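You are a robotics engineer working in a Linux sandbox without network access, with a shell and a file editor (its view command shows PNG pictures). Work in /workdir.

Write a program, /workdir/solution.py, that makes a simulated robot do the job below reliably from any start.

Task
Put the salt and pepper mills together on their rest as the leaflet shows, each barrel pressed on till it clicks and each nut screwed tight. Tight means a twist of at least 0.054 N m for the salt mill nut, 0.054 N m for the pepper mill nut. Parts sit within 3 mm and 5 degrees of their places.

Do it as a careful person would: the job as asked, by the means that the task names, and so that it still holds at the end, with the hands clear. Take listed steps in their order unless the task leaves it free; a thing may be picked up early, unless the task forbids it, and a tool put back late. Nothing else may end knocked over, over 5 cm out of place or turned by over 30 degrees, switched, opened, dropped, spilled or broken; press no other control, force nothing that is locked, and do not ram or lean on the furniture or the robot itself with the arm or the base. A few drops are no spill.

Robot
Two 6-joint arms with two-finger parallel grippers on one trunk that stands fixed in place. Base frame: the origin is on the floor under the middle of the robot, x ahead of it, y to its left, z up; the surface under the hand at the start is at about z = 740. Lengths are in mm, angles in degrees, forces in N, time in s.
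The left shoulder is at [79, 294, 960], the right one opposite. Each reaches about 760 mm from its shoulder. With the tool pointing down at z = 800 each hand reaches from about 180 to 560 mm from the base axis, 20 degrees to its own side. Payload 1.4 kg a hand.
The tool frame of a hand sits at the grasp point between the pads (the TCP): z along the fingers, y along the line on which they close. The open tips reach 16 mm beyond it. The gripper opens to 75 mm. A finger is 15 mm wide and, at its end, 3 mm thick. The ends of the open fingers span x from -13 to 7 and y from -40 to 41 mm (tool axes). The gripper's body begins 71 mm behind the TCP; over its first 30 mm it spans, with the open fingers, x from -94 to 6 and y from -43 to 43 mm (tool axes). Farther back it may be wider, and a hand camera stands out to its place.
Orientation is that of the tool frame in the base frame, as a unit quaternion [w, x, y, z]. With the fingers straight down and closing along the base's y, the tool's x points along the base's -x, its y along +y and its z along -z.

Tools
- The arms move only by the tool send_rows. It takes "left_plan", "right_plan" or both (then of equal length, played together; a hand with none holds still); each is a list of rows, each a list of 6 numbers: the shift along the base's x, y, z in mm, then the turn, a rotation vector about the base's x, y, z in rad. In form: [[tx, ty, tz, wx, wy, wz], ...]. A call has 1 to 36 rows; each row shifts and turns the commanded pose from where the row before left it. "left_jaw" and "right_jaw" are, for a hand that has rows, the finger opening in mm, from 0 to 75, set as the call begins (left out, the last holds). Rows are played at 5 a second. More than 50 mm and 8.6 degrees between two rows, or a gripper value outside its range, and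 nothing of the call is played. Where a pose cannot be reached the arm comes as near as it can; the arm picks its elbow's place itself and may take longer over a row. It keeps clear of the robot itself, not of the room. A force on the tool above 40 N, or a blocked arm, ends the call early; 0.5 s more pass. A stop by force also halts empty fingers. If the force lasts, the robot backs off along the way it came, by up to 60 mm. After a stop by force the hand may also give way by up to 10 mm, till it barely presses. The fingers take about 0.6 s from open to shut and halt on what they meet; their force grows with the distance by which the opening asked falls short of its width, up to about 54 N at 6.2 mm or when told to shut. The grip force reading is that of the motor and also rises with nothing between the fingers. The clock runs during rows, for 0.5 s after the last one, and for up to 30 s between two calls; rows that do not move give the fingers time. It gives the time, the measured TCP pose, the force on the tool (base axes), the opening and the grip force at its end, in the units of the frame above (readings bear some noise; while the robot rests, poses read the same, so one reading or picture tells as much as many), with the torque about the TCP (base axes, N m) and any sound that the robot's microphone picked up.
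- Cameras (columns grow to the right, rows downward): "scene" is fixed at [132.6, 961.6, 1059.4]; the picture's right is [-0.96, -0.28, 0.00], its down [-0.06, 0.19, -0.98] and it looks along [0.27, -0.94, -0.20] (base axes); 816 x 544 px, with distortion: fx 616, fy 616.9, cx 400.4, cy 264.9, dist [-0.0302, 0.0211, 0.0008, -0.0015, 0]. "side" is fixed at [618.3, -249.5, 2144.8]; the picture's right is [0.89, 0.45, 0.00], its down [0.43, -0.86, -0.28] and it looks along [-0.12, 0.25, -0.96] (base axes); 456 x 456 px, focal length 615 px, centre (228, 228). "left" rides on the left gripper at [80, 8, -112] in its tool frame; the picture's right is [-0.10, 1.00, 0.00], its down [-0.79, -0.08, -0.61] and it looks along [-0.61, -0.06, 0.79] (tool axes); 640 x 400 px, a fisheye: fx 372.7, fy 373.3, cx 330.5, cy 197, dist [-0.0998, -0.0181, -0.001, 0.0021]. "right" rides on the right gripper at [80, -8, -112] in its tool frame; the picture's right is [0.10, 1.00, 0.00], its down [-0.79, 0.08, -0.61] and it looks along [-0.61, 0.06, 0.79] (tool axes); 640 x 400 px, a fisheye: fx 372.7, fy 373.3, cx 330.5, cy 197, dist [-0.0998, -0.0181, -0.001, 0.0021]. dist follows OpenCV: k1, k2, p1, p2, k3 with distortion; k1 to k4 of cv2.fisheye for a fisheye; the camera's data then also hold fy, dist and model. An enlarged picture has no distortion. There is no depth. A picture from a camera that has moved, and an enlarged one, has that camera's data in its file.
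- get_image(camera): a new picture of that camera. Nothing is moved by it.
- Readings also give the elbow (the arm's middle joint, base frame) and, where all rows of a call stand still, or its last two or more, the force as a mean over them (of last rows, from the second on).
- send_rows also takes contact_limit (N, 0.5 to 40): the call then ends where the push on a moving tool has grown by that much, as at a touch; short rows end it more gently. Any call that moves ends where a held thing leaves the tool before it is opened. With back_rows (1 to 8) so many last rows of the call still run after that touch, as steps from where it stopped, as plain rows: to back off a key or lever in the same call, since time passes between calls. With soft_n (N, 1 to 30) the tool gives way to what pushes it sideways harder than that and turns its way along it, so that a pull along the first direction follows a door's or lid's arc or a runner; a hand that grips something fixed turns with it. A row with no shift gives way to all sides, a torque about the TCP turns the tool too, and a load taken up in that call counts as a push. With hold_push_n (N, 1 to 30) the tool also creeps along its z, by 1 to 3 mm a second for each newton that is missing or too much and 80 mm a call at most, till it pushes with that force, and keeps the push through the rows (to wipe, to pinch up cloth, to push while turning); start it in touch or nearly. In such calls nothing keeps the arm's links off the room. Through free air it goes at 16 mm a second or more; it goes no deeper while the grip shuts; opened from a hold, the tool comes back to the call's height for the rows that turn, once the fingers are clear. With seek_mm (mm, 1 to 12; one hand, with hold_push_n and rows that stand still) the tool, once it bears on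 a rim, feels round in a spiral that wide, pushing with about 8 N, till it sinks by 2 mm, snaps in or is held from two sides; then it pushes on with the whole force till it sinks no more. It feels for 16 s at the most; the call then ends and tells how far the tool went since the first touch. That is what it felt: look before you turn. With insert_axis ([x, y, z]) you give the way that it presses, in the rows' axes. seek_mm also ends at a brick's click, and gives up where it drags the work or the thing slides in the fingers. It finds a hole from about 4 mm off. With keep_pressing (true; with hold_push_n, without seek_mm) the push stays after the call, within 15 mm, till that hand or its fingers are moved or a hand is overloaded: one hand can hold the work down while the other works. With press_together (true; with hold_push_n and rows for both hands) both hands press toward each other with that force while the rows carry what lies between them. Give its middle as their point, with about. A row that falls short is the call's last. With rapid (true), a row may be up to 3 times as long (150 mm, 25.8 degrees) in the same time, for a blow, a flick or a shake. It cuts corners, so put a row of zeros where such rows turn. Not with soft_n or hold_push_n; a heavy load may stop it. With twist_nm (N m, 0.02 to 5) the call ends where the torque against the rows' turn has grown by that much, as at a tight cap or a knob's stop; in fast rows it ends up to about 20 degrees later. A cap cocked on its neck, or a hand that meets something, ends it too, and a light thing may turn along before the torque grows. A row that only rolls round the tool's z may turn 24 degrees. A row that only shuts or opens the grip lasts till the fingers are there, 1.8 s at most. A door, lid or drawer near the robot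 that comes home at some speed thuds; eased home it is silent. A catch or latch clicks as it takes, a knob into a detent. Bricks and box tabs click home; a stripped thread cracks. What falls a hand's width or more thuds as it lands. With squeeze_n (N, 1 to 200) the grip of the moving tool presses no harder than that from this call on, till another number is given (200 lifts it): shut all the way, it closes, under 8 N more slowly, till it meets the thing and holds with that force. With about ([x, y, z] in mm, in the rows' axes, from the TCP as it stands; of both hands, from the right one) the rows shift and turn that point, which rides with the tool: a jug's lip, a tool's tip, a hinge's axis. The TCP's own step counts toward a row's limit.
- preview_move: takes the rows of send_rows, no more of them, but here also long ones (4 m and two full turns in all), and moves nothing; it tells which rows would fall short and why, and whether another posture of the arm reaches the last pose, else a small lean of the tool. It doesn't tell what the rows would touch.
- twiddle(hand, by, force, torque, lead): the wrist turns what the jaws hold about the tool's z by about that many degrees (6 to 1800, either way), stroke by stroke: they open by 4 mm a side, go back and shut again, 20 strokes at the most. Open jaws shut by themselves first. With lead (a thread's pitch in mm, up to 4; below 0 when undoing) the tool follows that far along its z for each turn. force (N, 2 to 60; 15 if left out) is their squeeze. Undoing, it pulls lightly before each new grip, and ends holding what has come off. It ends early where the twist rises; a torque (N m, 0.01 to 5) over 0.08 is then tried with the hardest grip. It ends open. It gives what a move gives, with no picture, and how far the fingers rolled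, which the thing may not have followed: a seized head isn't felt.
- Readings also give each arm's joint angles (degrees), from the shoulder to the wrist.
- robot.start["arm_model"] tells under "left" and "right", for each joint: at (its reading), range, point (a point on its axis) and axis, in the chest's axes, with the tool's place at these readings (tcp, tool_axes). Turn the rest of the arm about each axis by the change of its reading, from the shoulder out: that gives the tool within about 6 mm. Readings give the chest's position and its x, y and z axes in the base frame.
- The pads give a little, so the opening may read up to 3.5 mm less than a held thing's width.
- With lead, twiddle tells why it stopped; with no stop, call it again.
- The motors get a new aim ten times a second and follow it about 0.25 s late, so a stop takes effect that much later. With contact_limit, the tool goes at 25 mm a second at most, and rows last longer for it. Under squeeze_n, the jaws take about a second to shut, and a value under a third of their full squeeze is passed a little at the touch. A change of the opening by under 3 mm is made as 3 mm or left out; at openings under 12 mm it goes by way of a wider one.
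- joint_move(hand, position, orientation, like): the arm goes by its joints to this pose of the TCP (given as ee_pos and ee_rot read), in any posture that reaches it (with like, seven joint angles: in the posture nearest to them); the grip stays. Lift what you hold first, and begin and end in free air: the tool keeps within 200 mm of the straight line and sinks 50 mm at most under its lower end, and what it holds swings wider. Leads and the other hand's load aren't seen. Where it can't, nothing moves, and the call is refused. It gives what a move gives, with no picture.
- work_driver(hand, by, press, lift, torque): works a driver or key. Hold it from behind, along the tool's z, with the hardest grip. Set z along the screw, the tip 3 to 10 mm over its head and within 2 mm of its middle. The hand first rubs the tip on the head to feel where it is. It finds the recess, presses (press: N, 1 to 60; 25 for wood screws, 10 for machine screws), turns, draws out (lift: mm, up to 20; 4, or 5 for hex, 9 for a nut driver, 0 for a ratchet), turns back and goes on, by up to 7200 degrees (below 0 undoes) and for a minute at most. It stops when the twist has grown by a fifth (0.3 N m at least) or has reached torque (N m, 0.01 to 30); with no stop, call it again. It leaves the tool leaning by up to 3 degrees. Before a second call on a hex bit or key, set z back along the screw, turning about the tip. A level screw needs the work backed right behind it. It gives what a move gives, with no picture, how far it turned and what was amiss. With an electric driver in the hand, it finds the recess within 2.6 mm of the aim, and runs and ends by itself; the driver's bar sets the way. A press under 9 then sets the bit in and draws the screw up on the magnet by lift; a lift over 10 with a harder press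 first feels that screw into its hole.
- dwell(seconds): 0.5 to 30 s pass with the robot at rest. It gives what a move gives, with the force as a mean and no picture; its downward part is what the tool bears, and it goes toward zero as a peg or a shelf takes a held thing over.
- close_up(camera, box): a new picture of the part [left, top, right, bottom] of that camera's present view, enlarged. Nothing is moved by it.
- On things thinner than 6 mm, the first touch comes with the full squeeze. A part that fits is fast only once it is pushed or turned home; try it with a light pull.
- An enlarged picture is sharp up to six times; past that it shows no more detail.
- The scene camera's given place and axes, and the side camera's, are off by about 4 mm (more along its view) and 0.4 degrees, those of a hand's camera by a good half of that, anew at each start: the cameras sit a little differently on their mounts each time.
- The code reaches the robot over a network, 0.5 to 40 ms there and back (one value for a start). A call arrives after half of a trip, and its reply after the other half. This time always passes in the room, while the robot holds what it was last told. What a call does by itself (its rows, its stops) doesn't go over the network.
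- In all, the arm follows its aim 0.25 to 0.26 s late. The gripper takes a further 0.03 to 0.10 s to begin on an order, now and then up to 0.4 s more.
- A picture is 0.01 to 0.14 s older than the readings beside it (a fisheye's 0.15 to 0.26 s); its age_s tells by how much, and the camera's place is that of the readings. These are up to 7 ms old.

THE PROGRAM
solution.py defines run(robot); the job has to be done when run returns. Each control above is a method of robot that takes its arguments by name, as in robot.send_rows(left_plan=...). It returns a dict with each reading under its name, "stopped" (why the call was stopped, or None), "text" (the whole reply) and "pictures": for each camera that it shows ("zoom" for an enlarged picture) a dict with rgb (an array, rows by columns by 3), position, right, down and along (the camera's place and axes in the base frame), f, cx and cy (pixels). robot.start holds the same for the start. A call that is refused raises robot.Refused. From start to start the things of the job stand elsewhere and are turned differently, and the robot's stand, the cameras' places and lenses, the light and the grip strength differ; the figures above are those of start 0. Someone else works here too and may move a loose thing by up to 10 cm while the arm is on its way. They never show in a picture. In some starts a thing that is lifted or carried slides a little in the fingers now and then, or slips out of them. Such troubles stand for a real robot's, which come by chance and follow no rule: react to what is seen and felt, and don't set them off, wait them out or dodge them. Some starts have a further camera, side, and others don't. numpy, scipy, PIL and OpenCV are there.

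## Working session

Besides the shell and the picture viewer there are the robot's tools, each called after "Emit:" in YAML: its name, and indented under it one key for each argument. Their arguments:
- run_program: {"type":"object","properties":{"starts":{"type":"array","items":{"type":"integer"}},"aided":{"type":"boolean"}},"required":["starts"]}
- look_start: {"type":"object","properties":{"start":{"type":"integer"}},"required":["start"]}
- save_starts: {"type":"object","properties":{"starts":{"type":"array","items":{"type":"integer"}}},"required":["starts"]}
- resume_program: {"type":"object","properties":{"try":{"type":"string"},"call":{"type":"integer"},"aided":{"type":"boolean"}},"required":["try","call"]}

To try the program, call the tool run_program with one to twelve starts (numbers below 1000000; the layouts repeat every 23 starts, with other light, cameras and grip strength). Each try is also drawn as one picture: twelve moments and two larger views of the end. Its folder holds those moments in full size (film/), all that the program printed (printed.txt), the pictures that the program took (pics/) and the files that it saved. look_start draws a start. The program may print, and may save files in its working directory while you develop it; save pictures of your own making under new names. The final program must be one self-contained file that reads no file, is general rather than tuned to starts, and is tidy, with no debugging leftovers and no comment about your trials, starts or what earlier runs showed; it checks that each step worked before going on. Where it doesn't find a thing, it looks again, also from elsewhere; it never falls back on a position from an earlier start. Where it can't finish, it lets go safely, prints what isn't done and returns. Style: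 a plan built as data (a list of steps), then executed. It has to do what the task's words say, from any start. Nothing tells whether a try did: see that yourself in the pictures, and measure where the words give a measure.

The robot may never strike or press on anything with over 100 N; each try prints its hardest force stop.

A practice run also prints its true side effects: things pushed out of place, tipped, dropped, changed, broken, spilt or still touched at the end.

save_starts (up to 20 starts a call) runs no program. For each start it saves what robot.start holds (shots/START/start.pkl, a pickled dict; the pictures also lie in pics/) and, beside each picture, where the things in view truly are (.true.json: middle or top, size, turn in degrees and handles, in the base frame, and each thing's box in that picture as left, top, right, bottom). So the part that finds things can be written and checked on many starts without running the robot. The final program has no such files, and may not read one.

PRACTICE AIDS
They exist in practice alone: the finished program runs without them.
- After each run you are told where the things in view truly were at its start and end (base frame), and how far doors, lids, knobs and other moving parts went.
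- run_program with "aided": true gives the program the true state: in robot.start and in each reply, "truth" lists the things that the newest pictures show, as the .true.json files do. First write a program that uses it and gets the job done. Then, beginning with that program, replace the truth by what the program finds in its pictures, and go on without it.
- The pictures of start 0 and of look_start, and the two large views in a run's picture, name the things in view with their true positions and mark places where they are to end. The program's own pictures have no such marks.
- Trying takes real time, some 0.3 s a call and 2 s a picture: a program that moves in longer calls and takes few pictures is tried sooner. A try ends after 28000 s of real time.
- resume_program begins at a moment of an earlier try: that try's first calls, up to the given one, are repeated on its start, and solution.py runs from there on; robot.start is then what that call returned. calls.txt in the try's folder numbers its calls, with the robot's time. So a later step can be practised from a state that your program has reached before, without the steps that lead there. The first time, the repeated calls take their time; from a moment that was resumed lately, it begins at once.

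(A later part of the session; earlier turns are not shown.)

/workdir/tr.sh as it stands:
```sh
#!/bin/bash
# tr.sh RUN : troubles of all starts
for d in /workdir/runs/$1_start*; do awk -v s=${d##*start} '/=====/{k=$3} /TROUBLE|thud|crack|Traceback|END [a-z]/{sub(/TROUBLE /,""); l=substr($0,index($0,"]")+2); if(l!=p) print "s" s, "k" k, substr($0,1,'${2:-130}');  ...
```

Emit:
run_program:
  starts: [23,25,26,27,28,30,31,32,36,41,42,44]
  aided: true

```text
start 23: the program ran to its end; ended at 2329 s after 1565 calls; force stops 0; side effects: none; picture: runs/026_start23/film.png
truly, at the start (base frame, mm): mill rest middle [354.0, 15.0, 750.0], turned -165.0 degrees; salt mill foot middle [583.0, -258.0, 754.0], turned -120.0 degrees; salt mill shaft middle [590.0, -157.0, 828.0], turned -90.0 degrees; salt burr ring middle [470.0, 184.0, 751.0], turned 86.0 degrees; spacer sleeve middle [567.0, -7.0, 751.0], turned 97.0 degrees; guide collar middle [751.0, -186.0, 749.0], turned 84.0 degrees; salt mill head middle [519.0, 86.0, 758.0], turned 162.0 degrees; pepper mill foot middle [566.0, 411.0, 754.0], turned -169.0 degrees; pepper mill shaft middle [589.0, -93.0, 828.0], turned -65.0 degrees; pepper burr ring middle [722.0, -90.0, 751.0], turned 174.0 degrees; spacer sleeve middle [620.0, 149.0, 751.0], turned -43.0 degrees; guide collar middle [600.0, 79.0, 749.0], turned -129.0 degrees; pepper mill head middle [248.0, 246.0, 758.0], turned 40.0 degrees; salt mill barrel middle [510.0, 293.0, 766.0], turned -31.0 degrees; salt mill nut middle [377.0, -98.0, 749.0], turned -57.0 degrees; pepper mill barrel middle [457.0, -206.0, 766.0], turned -91.0 degrees
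truly, at the end (base frame, mm): mill rest middle [354.0, 15.0, 750.0], turned -165.0 degrees; salt mill foot middle [406.0, 18.0, 767.0], turned -43.0 degrees; salt mill shaft middle [406.0, 18.0, 829.0], turned 83.0 degrees; salt burr ring middle [406.0, 18.0, 780.0], turned 136.0 degrees; spacer sleeve middle [308.0, -9.0, 792.0], turned 4.0 degrees; guide collar middle [406.0, 18.0, 859.0], turned 73.0 degrees; salt mill head middle [405.0, 18.0, 878.0], turned -91.0 degrees; pepper mill foot middle [308.0, -8.0, 767.0], turned 45.0 degrees; pepper mill shaft middle [308.0, -8.0, 829.0], turned -99.0 degrees; pepper burr ring middle [309.0, -8.0, 780.0], turned -135.0 degrees; spacer sleeve middle [406.0, 17.0, 792.0], turned 61.0 degrees; guide collar middle [308.0, -8.0, 860.0], turned 173.0 degrees; pepper mill head middle [308.0, -8.0, 878.0], turned -92.0 degrees; salt mill barrel middle [406.0, 18.0, 815.0], turned 87.0 degrees; salt mill nut middle [405.0, 18.0, 906.0], turned 83.0 degrees; pepper mill barrel middle [308.0, -8.0, 815.0], turned -134.0 degrees
DONE 26 None
real 5346 1565 calls; troubles 2

start 25: the program ran to its end; ended at 2275 s after 1446 calls; force stops 0; side effects: none; picture: runs/026_start25/film.png
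truly, at the start (base frame, mm): mill rest middle [486.0, 69.0, 750.0], turned -95.0 degrees; salt mill foot middle [608.0, 194.0, 754.0], turned 148.0 degrees; salt mill shaft middle [580.0, -152.0, 828.0], turned -60.0 degrees; salt burr ring middle [406.0, 298.0, 751.0], turned -157.0 degrees; spacer sleeve middle [645.0, -40.0, 751.0], turned 158.0 degrees; guide collar middle [373.0, -240.0, 749.0], turned 9.0 degrees; salt mill head middle [355.0, -30.0, 758.0], turned -55.0 degrees; pepper mill foot middle [334.0, 210.0, 754.0], turned 97.0 degrees; pepper mill shaft middle [547.0, -97.0, 828.0], turned -35.0 degrees; pepper burr ring middle [369.0, -337.0, 751.0], turned 27.0 degrees; spacer sleeve middle [458.0, -217.0, 751.0], turned -26.0 degrees; guide collar middle [625.0, 317.0, 749.0], turned -64.0 degrees; pepper mill head middle [548.0, 350.0, 758.0], turned 5.0 degrees; salt mill barrel middle [537.0, 277.0, 766.0], turned -1.0 degrees; salt mill nut middle [484.0, -282.0, 749.0], turned 173.0 degrees; pepper mill barrel middle [655.0, -283.0, 766.0], turned -20.0 degrees
truly, at the end (base frame, mm): mill rest middle [486.0, 69.0, 750.0], turned -95.0 degrees; salt mill foot middle [501.0, 117.0, 767.0], turned 160.0 degrees; salt mill shaft middle [501.0, 117.0, 829.0], turned 160.0 degrees; salt burr ring middle [502.0, 117.0, 780.0], turned 160.0 degrees; spacer sleeve middle [493.0, 18.0, 792.0], turned 129.0 degrees; guide collar middle [502.0, 116.0, 859.0], turned 45.0 degrees; salt mill head middle [502.0, 116.0, 878.0], turned 165.0 degrees; pepper mill foot middle [493.0, 18.0, 767.0], turned 134.0 degrees; pepper mill shaft middle [493.0, 17.0, 829.0], turned -90.0 degrees; pepper burr ring middle [493.0, 18.0, 780.0], turned 134.0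 degrees; spacer sleeve middle [501.0, 116.0, 792.0], turned -149.0 degrees; guide collar middle [493.0, 18.0, 860.0], turned -110.0 degrees; pepper mill head middle [493.0, 17.0, 878.0], turned -84.0 degrees; salt mill barrel middle [502.0, 117.0, 815.0], turned 135.0 degrees; salt mill nut middle [502.0, 117.0, 906.0], turned 111.0 degrees; pepper mill barrel middle [492.0, 18.0, 815.0], turned 179.0 degrees
DONE 26 None
real 5087 1446 calls; troubles 0

start 26: the program ran to its end; ended at 209 s after 103 calls; force stops 0; side effects: none; picture: runs/026_start26/film.png
truly, at the start (base frame, mm): mill rest middle [408.0, -46.0, 750.0], turned 9.0 degrees; salt mill foot middle [645.0, -23.0, 754.0], turned -85.0 degrees; salt mill shaft middle [566.0, -192.0, 828.0], turned -95.0 degrees; salt burr ring middle [324.0, 206.0, 751.0], turned -79.0 degrees; spacer sleeve middle [490.0, 209.0, 751.0], turned -72.0 degrees; guide collar middle [684.0, -183.0, 749.0], turned 100.0 degrees; salt mill head middle [437.0, 127.0, 758.0], turned 1.0 degrees; pepper mill foot middle [599.0, 217.0, 754.0], turned 103.0 degrees; pepper mill shaft middle [572.0, -129.0, 828.0], turned -70.0 degrees; pepper burr ring middle [492.0, -235.0, 751.0], turned -3.0 degrees; spacer sleeve middle [390.0, 58.0, 751.0], turned 2.0 degrees; guide collar middle [613.0, 353.0, 749.0], turned -136.0 degrees; pepper mill head middle [424.0, 330.0, 758.0], turned 72.0 degrees; salt mill barrel middle [576.0, 108.0, 766.0], turned -16.0 degrees; salt mill nut middle [559.0, -36.0, 749.0], turned 145.0 degrees; pepper mill barrel middle [464.0, -322.0, 766.0], turned 138.0 degrees
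truly, at the end (base frame, mm): mill rest middle [408.0, -46.0, 750.0], turned 9.0 degrees; salt mill foot middle [633.0, -122.0, 754.0], turned -68.0 degrees; salt mill shaft middle [566.0, -192.0, 828.0], turned -95.0 degrees; salt burr ring middle [324.0, 206.0, 751.0], turned -79.0 degrees; spacer sleeve middle [490.0, 209.0, 751.0], turned -72.0 degrees; guide collar middle [684.0, -183.0, 749.0], turned 100.0 degrees; salt mill head middle [437.0, 127.0, 758.0], turned 1.0 degrees; pepper mill foot middle [599.0, 217.0, 754.0], turned 103.0 degrees; pepper mill shaft middle [572.0, -129.0, 828.0], turned -70.0 degrees; pepper burr ring middle [492.0, -235.0, 751.0], turned -3.0 degrees; spacer sleeve middle [390.0, 58.0, 751.0], turned 2.0 degrees; guide collar middle [613.0, 353.0, 749.0], turned -136.0 degrees; pepper mill head middle [424.0, 330.0, 758.0], turned 72.0 degrees; salt mill barrel middle [576.0, 108.0, 766.0], turned -16.0 degrees; salt mill nut middle [559.0, -36.0, 749.0], turned 145.0 degrees; pepper mill barrel middle [464.0, -322.0, 766.0], turned 138.0 degrees
FAIL 3 no way is found to bring the foot to its place
real 462 103 calls; troubles 14

start 27: the program ran to its end; ended at 2602 s after 1612 calls; force stops 0; side effects: none; picture: runs/026_start27/film.png
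truly, at the start (base frame, mm): mill rest middle [480.0, -70.0, 750.0], turned -90.0 degrees; salt mill foot middle [415.0, -300.0, 754.0], turned -15.0 degrees; salt mill shaft middle [542.0, -333.0, 828.0], turned -105.0 degrees; salt burr ring middle [627.0, 162.0, 751.0], turned -76.0 degrees; spacer sleeve middle [366.0, -32.0, 751.0], turned 162.0 degrees; guide collar middle [678.0, -252.0, 749.0], turned 5.0 degrees; salt mill head middle [381.0, 87.0, 758.0], turned 4.0 degrees; pepper mill foot middle [545.0, 171.0, 754.0], turned 91.0 degrees; pepper mill shaft middle [559.0, -271.0, 828.0], turned -80.0 degrees; pepper burr ring middle [310.0, -109.0, 751.0], turned -44.0 degrees; spacer sleeve middle [406.0, -199.0, 751.0], turned 79.0 degrees; guide collar middle [515.0, 89.0, 749.0], turned 27.0 degrees; pepper mill head middle [442.0, 198.0, 758.0], turned -40.0 degrees; salt mill barrel middle [627.0, 44.0, 766.0], turned 136.0 degrees; salt mill nut middle [428.0, -411.0, 749.0], turned -2.0 degrees; pepper mill barrel middle [598.0, -206.0, 766.0], turned -102.0 degrees
truly, at the end (base frame, mm): mill rest middle [480.0, -70.0, 750.0], turned -90.0 degrees; salt mill foot middle [490.0, -21.0, 767.0], turned 22.0 degrees; salt mill shaft middle [490.0, -21.0, 829.0], turned 98.0 degrees; salt burr ring middle [491.0, -21.0, 780.0], turned 23.0 degrees; spacer sleeve middle [489.0, -21.0, 792.0], turned -48.0 degrees; guide collar middle [490.0, -21.0, 859.0], turned -82.0 degrees; salt mill head middle [490.0, -21.0, 878.0], turned 100.0 degrees; pepper mill foot middle [490.0, -120.0, 767.0], turned 25.0 degrees; pepper mill shaft middle [491.0, -120.0, 829.0], turned -138.0 degrees; pepper burr ring middle [491.0, -120.0, 780.0], turned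 25.0 degrees; spacer sleeve middle [490.0, -121.0, 792.0], turned -6.0 degrees; guide collar middle [490.0, -120.0, 860.0], turned 11.0 degrees; pepper mill head middle [491.0, -120.0, 878.0], turned -132.0 degrees; salt mill barrel middle [490.0, -21.0, 815.0], turned 13.0 degrees; salt mill nut middle [490.0, -21.0, 906.0], turned -166.0 degrees; pepper mill barrel middle [490.0, -120.0, 815.0], turned -169.0 degrees
DONE 26 None
real 5700 1612 calls; troubles 4

start 28: the program ran to its end; ended at 1793 s after 1177 calls; force stops 1, the hardest at 40 N; side effects: none; picture: runs/026_start28/film.png
truly, at the start (base frame, mm): mill rest middle [477.0, 87.0, 750.0], turned -90.0 degrees; salt mill foot middle [459.0, -149.0, 754.0], turned -108.0 degrees; salt mill shaft middle [591.0, -101.0, 828.0], turned -87.0 degrees; salt burr ring middle [459.0, 308.0, 751.0], turned 171.0 degrees; spacer sleeve middle [336.0, 41.0, 751.0], turned -69.0 degrees; guide collar middle [448.0, -297.0, 749.0], turned -12.0 degrees; salt mill head middle [365.0, 201.0, 758.0], turned -67.0 degrees; pepper mill foot middle [554.0, 414.0, 754.0], turned -43.0 degrees; pepper mill shaft middle [588.0, -37.0, 828.0], turned -62.0 degrees; pepper burr ring middle [339.0, 92.0, 751.0], turned -84.0 degrees; spacer sleeve middle [592.0, -205.0, 751.0], turned 21.0 degrees; guide collar middle [343.0, 396.0, 749.0], turned 28.0 degrees; pepper mill head middle [615.0, 95.0, 758.0], turned -92.0 degrees; salt mill barrel middle [545.0, 307.0, 766.0], turned 101.0 degrees; salt mill nut middle [390.0, -202.0, 749.0], turned 161.0 degrees; pepper mill barrel middle [733.0, -145.0, 766.0], turned 38.0 degrees
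truly, at the end (base frame, mm): mill rest middle [477.0, 87.0, 750.0], turned -90.0 degrees; salt mill foot middle [487.0, 137.0, 767.0], turned -37.0 degrees; salt mill shaft middle [488.0, 137.0, 829.0], turned -54.0 degrees; salt burr ring middle [487.0, 137.0, 780.0], turned 142.0 degrees; spacer sleeve middle [487.0, 137.0, 792.0], turned -42.0 degrees; guide collar middle [488.0, 137.0, 859.0], turned 30.0 degrees; salt mill head middle [488.0, 137.0, 878.0], turned -50.0 degrees; pepper mill foot middle [487.0, 38.0, 767.0], turned -33.0 degrees; pepper mill shaft middle [486.0, 38.0, 829.0], turned -44.0 degrees; pepper burr ring middle [487.0, 38.0, 780.0], turned -33.0 degrees; spacer sleeve middle [486.0, 38.0, 792.0], turned 54.0 degrees; guide collar middle [487.0, 38.0, 859.0], turned 13.0 degrees; pepper mill head middle [486.0, 38.0, 878.0], turned -47.0 degrees; salt mill barrel middle [487.0, 137.0, 815.0], turned 173.0 degrees; salt mill nut middle [461.0, 80.0, 770.0], turned 17.0 degrees; pepper mill barrel middle [487.0, 38.0, 815.0], turned -142.0 degrees
FAIL 19 the nut cannot be found again
real 3330 1177 calls; troubles 5

start 30: the program ran to its end; ended at 1695 s after 1021 calls; force stops 0; side effects: none; picture: runs/026_start30/film.png
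truly, at the start (base frame, mm): mill rest middle [480.0, -20.0, 750.0], turned -90.0 degrees; salt mill foot middle [369.0, -370.0, 754.0], turned -141.0 degrees; salt mill shaft middle [637.0, -103.0, 828.0], turned -72.0 degrees; salt burr ring middle [211.0, 159.0, 751.0], turned 12.0 degrees; spacer sleeve middle [271.0, 228.0, 751.0], turned 70.0 degrees; guide collar middle [388.0, -193.0, 749.0], turned 83.0 degrees; salt mill head middle [352.0, 36.0, 758.0], turned -112.0 degrees; pepper mill foot middle [461.0, 307.0, 754.0], turned -82.0 degrees; pepper mill shaft middle [618.0, -42.0, 828.0], turned -47.0 degrees; pepper burr ring middle [305.0, -211.0, 751.0], turned 149.0 degrees; spacer sleeve middle [653.0, 67.0, 751.0], turned -57.0 degrees; guide collar middle [502.0, 195.0, 749.0], turned -177.0 degrees; pepper mill head middle [516.0, -207.0, 758.0], turned -90.0 degrees; salt mill barrel middle [423.0, 172.0, 766.0], turned 93.0 degrees; salt mill nut middle [381.0, -136.0, 749.0], turned -85.0 degrees; pepper mill barrel middle [629.0, -362.0, 766.0], turned 70.0 degrees
truly, at the end (base frame, mm): mill rest middle [480.0, -20.0, 750.0], turned -90.0 degrees; salt mill foot middle [491.0, 30.0, 767.0], turned -40.0 degrees; salt mill shaft middle [491.0, 30.0, 829.0], turned -52.0 degrees; salt burr ring middle [491.0, 30.0, 780.0], turned 140.0 degrees; spacer sleeve middle [491.0, 31.0, 792.0], turned 40.0 degrees; guide collar middle [491.0, 30.0, 859.0], turned 102.0 degrees; salt mill head middle [491.0, 30.0, 878.0], turned -141.0 degrees; pepper mill foot middle [490.0, -71.0, 767.0], turned -149.0 degrees; pepper mill shaft middle [490.0, -71.0, 829.0], turned -59.0 degrees; pepper burr ring middle [491.0, -70.0, 780.0], turned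 -149.0 degrees; spacer sleeve middle [490.0, -71.0, 792.0], turned -88.0 degrees; guide collar middle [490.0, -71.0, 859.0], turned 152.0 degrees; pepper mill head middle [490.0, -71.0, 878.0], turned -59.0 degrees; salt mill barrel middle [491.0, 30.0, 815.0], turned 151.0 degrees; salt mill nut middle [316.0, 23.0, 750.0], turned 159.0 degrees; pepper mill barrel middle [490.0, -70.0, 815.0], turned -121.0 degrees
FAIL 19 no way is found to bring the nut to its place
real 3196 1021 calls; troubles 15

start 31: the program ran to its end; ended at 1933 s after 1307 calls; force stops 0; side effects: none; picture: runs/026_start31/film.png
truly, at the start (base frame, mm): mill rest middle [473.0, 35.0, 750.0], turned -90.0 degrees; salt mill foot middle [271.0, -26.0, 754.0], turned 23.0 degrees; salt mill shaft middle [651.0, -125.0, 828.0], turned -71.0 degrees; salt burr ring middle [498.0, 337.0, 751.0], turned -6.0 degrees; spacer sleeve middle [549.0, 147.0, 751.0], turned -57.0 degrees; guide collar middle [704.0, -217.0, 749.0], turned 62.0 degrees; salt mill head middle [414.0, 293.0, 758.0], turned -124.0 degrees; pepper mill foot middle [301.0, 452.0, 754.0], turned 36.0 degrees; pepper mill shaft middle [630.0, -65.0, 828.0], turned -46.0 degrees; pepper burr ring middle [332.0, 129.0, 751.0], turned -167.0 degrees; spacer sleeve middle [579.0, 87.0, 751.0], turned -83.0 degrees; guide collar middle [420.0, 209.0, 749.0], turned 156.0 degrees; pepper mill head middle [600.0, 218.0, 758.0], turned -126.0 degrees; salt mill barrel middle [607.0, 346.0, 766.0], turned 7.0 degrees; salt mill nut middle [348.0, -179.0, 749.0], turned 84.0 degrees; pepper mill barrel middle [519.0, -179.0, 766.0], turned 127.0 degrees
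truly, at the end (base frame, mm): mill rest middle [473.0, 35.0, 750.0], turned -90.0 degrees; salt mill foot middle [483.0, 85.0, 767.0], turned -23.0 degrees; salt mill shaft middle [483.0, 85.0, 829.0], turned -114.0 degrees; salt burr ring middle [484.0, 85.0, 780.0], turned -22.0 degrees; spacer sleeve middle [483.0, -15.0, 792.0], turned -44.0 degrees; guide collar middle [482.0, -15.0, 859.0], turned 92.0 degrees; salt mill head middle [483.0, 85.0, 878.0], turned 163.0 degrees; pepper mill foot middle [483.0, -15.0, 767.0], turned 21.0 degrees; pepper mill shaft middle [482.0, -15.0, 829.0], turned -57.0 degrees; pepper burr ring middle [482.0, -15.0, 780.0], turned 21.0 degrees; spacer sleeve middle [484.0, 86.0, 792.0], turned -142.0 degrees; guide collar middle [483.0, 85.0, 859.0], turned 107.0 degrees; pepper mill head middle [482.0, -15.0, 878.0], turned -148.0 degrees; salt mill barrel middle [483.0, 85.0, 815.0], turned 145.0 degrees; salt mill nut middle [483.0, 85.0, 906.0], turned 92.0 degrees; pepper mill barrel middle [483.0, -15.0, 815.0], turned -150.0 degrees
FAIL 22 no way is found to bring the nut to its place
real 4159 1307 calls; troubles 14

start 32: the program ran to its end; ended at 2600 s after 1638 calls; force stops 0; side effects: none; picture: runs/026_start32/film.png
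truly, at the start (base frame, mm): mill rest middle [562.0, 134.0, 750.0], turned -8.0 degrees; salt mill foot middle [273.0, -94.0, 754.0], turned -14.0 degrees; salt mill shaft middle [544.0, -81.0, 828.0], turned -79.0 degrees; salt burr ring middle [410.0, 203.0, 751.0], turned 78.0 degrees; spacer sleeve middle [384.0, 354.0, 751.0], turned 1.0 degrees; guide collar middle [405.0, -197.0, 749.0], turned -143.0 degrees; salt mill head middle [396.0, 99.0, 758.0], turned 163.0 degrees; pepper mill foot middle [340.0, 233.0, 754.0], turned 178.0 degrees; pepper mill shaft middle [531.0, -18.0, 828.0], turned -54.0 degrees; pepper burr ring middle [344.0, -14.0, 751.0], turned -68.0 degrees; spacer sleeve middle [659.0, -140.0, 751.0], turned 49.0 degrees; guide collar middle [429.0, 279.0, 749.0], turned -40.0 degrees; pepper mill head middle [621.0, 258.0, 758.0], turned 96.0 degrees; salt mill barrel middle [525.0, 370.0, 766.0], turned 42.0 degrees; salt mill nut middle [679.0, -7.0, 749.0], turned 48.0 degrees; pepper mill barrel middle [432.0, -276.0, 766.0], turned 179.0 degrees
truly, at the end (base frame, mm): mill rest middle [562.0, 134.0, 750.0], turned -8.0 degrees; salt mill foot middle [514.0, 150.0, 767.0], turned -17.0 degrees; salt mill shaft middle [514.0, 150.0, 829.0], turned -22.0 degrees; salt burr ring middle [514.0, 150.0, 780.0], turned -17.0 degrees; spacer sleeve middle [514.0, 150.0, 792.0], turned 3.0 degrees; guide collar middle [514.0, 150.0, 859.0], turned -139.0 degrees; salt mill head middle [514.0, 150.0, 878.0], turned 164.0 degrees; pepper mill foot middle [613.0, 137.0, 767.0], turned -117.0 degrees; pepper mill shaft middle [613.0, 137.0, 829.0], turned -99.0 degrees; pepper burr ring middle [613.0, 137.0, 780.0], turned 64.0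 degrees; spacer sleeve middle [614.0, 136.0, 792.0], turned 36.0 degrees; guide collar middle [614.0, 137.0, 859.0], turned -63.0 degrees; pepper mill head middle [614.0, 137.0, 878.0], turned -3.0 degrees; salt mill barrel middle [514.0, 150.0, 815.0], turned 163.0 degrees; salt mill nut middle [514.0, 150.0, 906.0], turned 73.0 degrees; pepper mill barrel middle [613.0, 137.0, 815.0], turned 142.0 degrees
DONE 26 None
real 5944 1638 calls; troubles 4

start 36: the program ran to its end; ended at 2609 s after 1708 calls; force stops 0; side effects: none; picture: runs/026_start36/film.png
truly, at the start (base frame, mm): mill rest middle [490.0, -82.0, 750.0], turned -91.0 degrees; salt mill foot middle [371.0, -242.0, 754.0], turned 26.0 degrees; salt mill shaft middle [530.0, -320.0, 828.0], turned -114.0 degrees; salt burr ring middle [576.0, 279.0, 751.0], turned -75.0 degrees; spacer sleeve middle [525.0, 101.0, 751.0], turned 43.0 degrees; guide collar middle [374.0, -92.0, 749.0], turned -97.0 degrees; salt mill head middle [376.0, 34.0, 758.0], turned 60.0 degrees; pepper mill foot middle [269.0, 170.0, 754.0], turned -2.0 degrees; pepper mill shaft middle [556.0, -262.0, 828.0], turned -89.0 degrees; pepper burr ring middle [473.0, -457.0, 751.0], turned 24.0 degrees; spacer sleeve middle [462.0, 144.0, 751.0], turned -143.0 degrees; guide collar middle [471.0, 250.0, 749.0], turned 144.0 degrees; pepper mill head middle [604.0, -25.0, 758.0], turned 82.0 degrees; salt mill barrel middle [574.0, 173.0, 766.0], turned 99.0 degrees; salt mill nut middle [435.0, -353.0, 749.0], turned 145.0 degrees; pepper mill barrel middle [622.0, -124.0, 766.0], turned -163.0 degrees
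truly, at the end (base frame, mm): mill rest middle [490.0, -82.0, 750.0], turned -91.0 degrees; salt mill foot middle [500.0, -33.0, 767.0], turned 24.0 degrees; salt mill shaft middle [500.0, -33.0, 829.0], turned -20.0 degrees; salt burr ring middle [501.0, -33.0, 780.0], turned 24.0 degrees; spacer sleeve middle [498.0, -133.0, 792.0], turned -128.0 degrees; guide collar middle [500.0, -33.0, 859.0], turned -110.0 degrees; salt mill head middle [500.0, -33.0, 878.0], turned 160.0 degrees; pepper mill foot middle [499.0, -133.0, 767.0], turned 5.0 degrees; pepper mill shaft middle [498.0, -133.0, 829.0], turned 163.0 degrees; pepper burr ring middle [498.0, -132.0, 780.0], turned 6.0 degrees; spacer sleeve middle [500.0, -33.0, 792.0], turned -52.0 degrees; guide collar middle [498.0, -133.0, 860.0], turned 14.0 degrees; pepper mill head middle [498.0, -133.0, 878.0], turned -101.0 degrees; salt mill barrel middle [500.0, -33.0, 815.0], turned 135.0 degrees; salt mill nut middle [500.0, -33.0, 906.0], turned -14.0 degrees; pepper mill barrel middle [498.0, -132.0, 815.0], turned -86.0 degrees
DONE 26 None
real 5678 1708 calls; troubles 3

start 41: the program ran to its end; ended at 2161 s after 1385 calls; force stops 0; side effects: none; picture: runs/026_start41/film.png
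truly, at the start (base frame, mm): mill rest middle [378.0, -35.0, 750.0], turned 4.0 degrees; salt mill foot middle [519.0, -146.0, 754.0], turned -110.0 degrees; salt mill shaft middle [562.0, -49.0, 828.0], turned -80.0 degrees; salt burr ring middle [545.0, 164.0, 751.0], turned -97.0 degrees; spacer sleeve middle [628.0, -123.0, 751.0], turned 59.0 degrees; guide collar middle [400.0, -300.0, 749.0], turned -123.0 degrees; salt mill head middle [351.0, 258.0, 758.0], turned -106.0 degrees; pepper mill foot middle [456.0, 288.0, 754.0], turned 25.0 degrees; pepper mill shaft middle [551.0, 14.0, 828.0], turned -55.0 degrees; pepper burr ring middle [395.0, -196.0, 751.0], turned -89.0 degrees; spacer sleeve middle [353.0, 80.0, 751.0], turned -180.0 degrees; guide collar middle [281.0, 71.0, 749.0], turned 157.0 degrees; pepper mill head middle [615.0, 202.0, 758.0], turned 21.0 degrees; salt mill barrel middle [575.0, 314.0, 766.0], turned 158.0 degrees; salt mill nut middle [582.0, -148.0, 749.0], turned 16.0 degrees; pepper mill barrel middle [602.0, -278.0, 766.0], turned 111.0 degrees
truly, at the end (base frame, mm): mill rest middle [378.0, -35.0, 750.0], turned 4.0 degrees; salt mill foot middle [327.0, -28.0, 767.0], turned -131.0 degrees; salt mill shaft middle [327.0, -28.0, 829.0], turned 130.0 degrees; salt burr ring middle [328.0, -28.0, 780.0], turned -131.0 degrees; spacer sleeve middle [328.0, -27.0, 792.0], turned -93.0 degrees; guide collar middle [327.0, -28.0, 859.0], turned -82.0 degrees; salt mill head middle [327.0, -27.0, 878.0], turned 45.0 degrees; pepper mill foot middle [428.0, -21.0, 767.0], turned 27.0 degrees; pepper mill shaft middle [427.0, -21.0, 829.0], turned 139.0 degrees; pepper burr ring middle [428.0, -21.0, 780.0], turned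 -152.0 degrees; spacer sleeve middle [428.0, -20.0, 792.0], turned 67.0 degrees; guide collar middle [427.0, -21.0, 860.0], turned 165.0 degrees; pepper mill head middle [427.0, -21.0, 878.0], turned 145.0 degrees; salt mill barrel middle [327.0, -28.0, 815.0], turned 68.0 degrees; salt mill nut middle [327.0, -28.0, 906.0], turned -103.0 degrees; pepper mill barrel middle [428.0, -21.0, 815.0], turned -102.0 degrees
DONE 26 None
real 4900 1385 calls; troubles 2

start 42: the program ran to its end; ended at 2955 s after 1867 calls; force stops 0; side effects: none; picture: runs/026_start42/film.png
truly, at the start (base frame, mm): mill rest middle [535.0, 144.0, 750.0], turned -89.0 degrees; salt mill foot middle [309.0, -157.0, 754.0], turned 102.0 degrees; salt mill shaft middle [476.0, -153.0, 828.0], turned -108.0 degrees; salt burr ring middle [369.0, 223.0, 751.0], turned -3.0 degrees; spacer sleeve middle [623.0, 23.0, 751.0], turned -49.0 degrees; guide collar middle [566.0, -330.0, 749.0], turned 36.0 degrees; salt mill head middle [645.0, 93.0, 758.0], turned 98.0 degrees; pepper mill foot middle [533.0, 352.0, 754.0], turned -2.0 degrees; pepper mill shaft middle [497.0, -93.0, 828.0], turned -83.0 degrees; pepper burr ring middle [318.0, -67.0, 751.0], turned -52.0 degrees; spacer sleeve middle [304.0, 138.0, 751.0], turned -64.0 degrees; guide collar middle [502.0, -13.0, 749.0], turned -153.0 degrees; pepper mill head middle [298.0, 20.0, 758.0], turned 149.0 degrees; salt mill barrel middle [350.0, 317.0, 766.0], turned 5.0 degrees; salt mill nut middle [366.0, 5.0, 749.0], turned 76.0 degrees; pepper mill barrel middle [756.0, -187.0, 766.0], turned 78.0 degrees
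truly, at the end (base frame, mm): mill rest middle [535.0, 144.0, 750.0], turned -90.0 degrees; salt mill foot middle [545.0, 193.0, 767.0], turned 166.0 degrees; salt mill shaft middle [545.0, 193.0, 829.0], turned 79.0 degrees; salt burr ring middle [545.0, 193.0, 780.0], turned -14.0 degrees; spacer sleeve middle [547.0, 94.0, 792.0], turned 146.0 degrees; guide collar middle [546.0, 94.0, 859.0], turned 50.0 degrees; salt mill head middle [545.0, 193.0, 878.0], turned 84.0 degrees; pepper mill foot middle [546.0, 94.0, 767.0], turned -21.0 degrees; pepper mill shaft middle [547.0, 94.0, 829.0], turned 77.0 degrees; pepper burr ring middle [547.0, 94.0, 780.0], turned -22.0 degrees; spacer sleeve middle [545.0, 193.0, 792.0], turned 138.0 degrees; guide collar middle [545.0, 193.0, 859.0], turned 174.0 degrees; pepper mill head middle [547.0, 94.0, 878.0], turned -6.0 degrees; salt mill barrel middle [545.0, 193.0, 815.0], turned 166.0 degrees; salt mill nut middle [545.0, 193.0, 906.0], turned -39.0 degrees; pepper mill barrel middle [547.0, 94.0, 815.0], turned -87.0 degrees
DONE 26 None
real 6346 1867 calls; troubles 7

start 44: the program ran to its end; ended at 2260 s after 1474 calls; force stops 0; side effects: none; picture: runs/026_start44/film.png
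truly, at the start (base frame, mm): mill rest middle [483.0, 10.0, 750.0], turned -86.0 degrees; salt mill foot middle [344.0, 112.0, 754.0], turned 147.0 degrees; salt mill shaft middle [658.0, -163.0, 828.0], turned -65.0 degrees; salt burr ring middle [470.0, 410.0, 751.0], turned 151.0 degrees; spacer sleeve middle [579.0, 233.0, 751.0], turned 67.0 degrees; guide collar middle [622.0, 50.0, 749.0], turned 18.0 degrees; salt mill head middle [353.0, -136.0, 758.0], turned 113.0 degrees; pepper mill foot middle [385.0, 288.0, 754.0], turned 110.0 degrees; pepper mill shaft middle [631.0, -105.0, 828.0], turned -40.0 degrees; pepper burr ring middle [471.0, -170.0, 751.0], turned 168.0 degrees; spacer sleeve middle [379.0, -265.0, 751.0], turned 58.0 degrees; guide collar middle [343.0, -51.0, 749.0], turned 9.0 degrees; pepper mill head middle [309.0, 204.0, 758.0], turned 97.0 degrees; salt mill barrel middle [503.0, 218.0, 766.0], turned -59.0 degrees; salt mill nut middle [683.0, -241.0, 749.0], turned -179.0 degrees; pepper mill barrel middle [565.0, -296.0, 766.0], turned -158.0 degrees
truly, at the end (base frame, mm): mill rest middle [483.0, 10.0, 750.0], turned -86.0 degrees; salt mill foot middle [489.0, 61.0, 767.0], turned 146.0 degrees; salt mill shaft middle [488.0, 61.0, 829.0], turned -107.0 degrees; salt burr ring middle [489.0, 60.0, 780.0], turned 146.0 degrees; spacer sleeve middle [498.0, -39.0, 792.0], turned -12.0 degrees; guide collar middle [498.0, -39.0, 860.0], turned 89.0 degrees; salt mill head middle [488.0, 61.0, 878.0], turned 78.0 degrees; pepper mill foot middle [498.0, -39.0, 767.0], turned 26.0 degrees; pepper mill shaft middle [498.0, -39.0, 829.0], turned -151.0 degrees; pepper burr ring middle [498.0, -39.0, 780.0], turned -154.0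 degrees; spacer sleeve middle [489.0, 61.0, 792.0], turned 27.0 degrees; guide collar middle [488.0, 61.0, 859.0], turned -15.0 degrees; pepper mill head middle [499.0, -39.0, 878.0], turned -54.0 degrees; salt mill barrel middle [489.0, 61.0, 815.0], turned 136.0 degrees; salt mill nut middle [488.0, 61.0, 906.0], turned -169.0 degrees; pepper mill barrel middle [498.0, -39.0, 815.0], turned -94.0 degrees
DONE 26 None
real 5269 1474 calls; troubles 1
```

```bash
cd /workdir
./tr.sh 026 150
```

```text
s23 k16 [697] the collar is not between the fingers
s23 k20 [1003] the nut is not between the fingers
s26 k3 [85] the foot is not where it should be
s26 k3 [89] no way is found to bring the foot to its place
s26 k3 [101] END no way is found to bring the foot to its place
s27 k11 [472] !! send_rows stopped in row 8 (left hand): the held thing left the tool; the commanded pose is now the measured one heard: thud | stopped in row
s27 k11 [472] the left arm was stopped: stopped in row 8 (left hand): the held thing left the tool; the commanded pose is now the measured one
s27 k23 [1502] the nut is not between the fingers
s27 k23 [1562] a pose was out of the reach of the right arm
s28 k11 [469] the left arm was stopped: stopped in row 8 (left hand): the held thing left the tool; the commanded pose is now the measured one
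s28 k12 [567] the left arm was stopped: stopped in row 1 (left hand): the force on the tool passed its limit at 40 N (the readings are from after the stop); t
s28 k16 [760] the left arm was stopped: stopped in row 7 (left hand): the held thing left the tool; the commanded pose is now the measured one
s28 k19 [975] the nut is not where it should be
s28 k17 [1065] no free path is found for the left arm
s28 k19 [1175] END the nut cannot be found again
s30 k19 [836] !! send_rows None heard: thud
s30 k19 [847] the nut is not where it should be
s30 k17 [938] no free path is found for the right arm
s30 k19 [1007] no way is found to bring the nut to its place
s30 k19 [1019] END no way is found to bring the nut to its place
s31 k22 [1291] no way is found to bring the nut to its place
s31 k22 [1304] END no way is found to bring the nut to its place
s32 k7 [320] a pose was out of the reach of the left arm
s32 k15 [648] the collar is not where it should be
s32 k16 [717] the collar is not between the fingers
s32 k23 [1576] the nut is not between the fingers
s36 k7 [271] the left arm was stopped: stopped in row 8 (left hand): the held thing left the tool; the commanded pose is now the measured one
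s36 k20 [996] the nut is not between the fingers
s36 k20 [1075] the nut does not go down
s41 k11 [460] the left arm was stopped: stopped in row 4 (left hand): the held thing left the tool; the commanded pose is now the measured one
s41 k16 [721] !! send_rows stopped in row 8 (right hand): the held thing left the tool; the commanded pose is now the measured one heard: thud | stopped in ro
s41 k16 [721] the right arm was stopped: stopped in row 8 (right hand): the held thing left the tool; the commanded pose is now the measured one
s42 k5 [208] the shaft is held up 11 mm above its seat
s42 k10 [478] the sleeve is not where it should be
s42 k17 [913] a pose is beyond the reach of the left arm
s42 k17 [976] the head is held up 21 mm above its seat
s42 k20 [1389] the nut is not between the fingers
s42 k20 [1396] a pose was out of the reach of the left arm
s42 k21 [1477] a pose is beyond the reach of the left arm
s44 k16 [615] the collar is not between the fingers
```

```bash
cd /workdir; ls; wc -l m/*.py
```

```text
build.py
cal2.py
calib.pkl
calib.py
calib2.pkl
cmdp.py
det.pkl
dev.py
ed.py
errm.py
errm2.py
keys.pkl
lay.py
lg.sh
lr.sh
m
m_018
m_020
m_021
m_022
m_023
m_026
mk.sh
mock.py
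mont.py
obs.pkl
old
p1.py
p2.py
par.pkl
path285.pkl
pics
replay.py
runs
shapes0.py
shots
solution.py
src
start0
survey.pkl
t_a.py
t_arm.py
t_blk.py
t_burr.py
t_cal.py
t_crop.py
t_dbg.py
t_det.py
t_det2.py
t_det3.py
t_drop.py
t_drop2.py
t_fin.py
t_fin2.py
t_fr.py
t_j.py
t_key2.py
t_key3.py
t_key3b.py
t_keys.py
t_nut.py
t_obs.py
t_ov.py
t_r.py
t_tone.py
t_x4.py
tapio.py
tr.sh
trk.py
x1.py
x2.py
x3.py
x4.py
x5.py
x6.py
x7.py
   210 m/a_geometry.py
   296 m/b_shapes.py
   234 m/c_vision.py
   182 m/d_belief.py
   193 m/e_arm.py
   309 m/f_scene.py
   367 m/g_planner.py
   762 m/h_job.py
  2553 total
```

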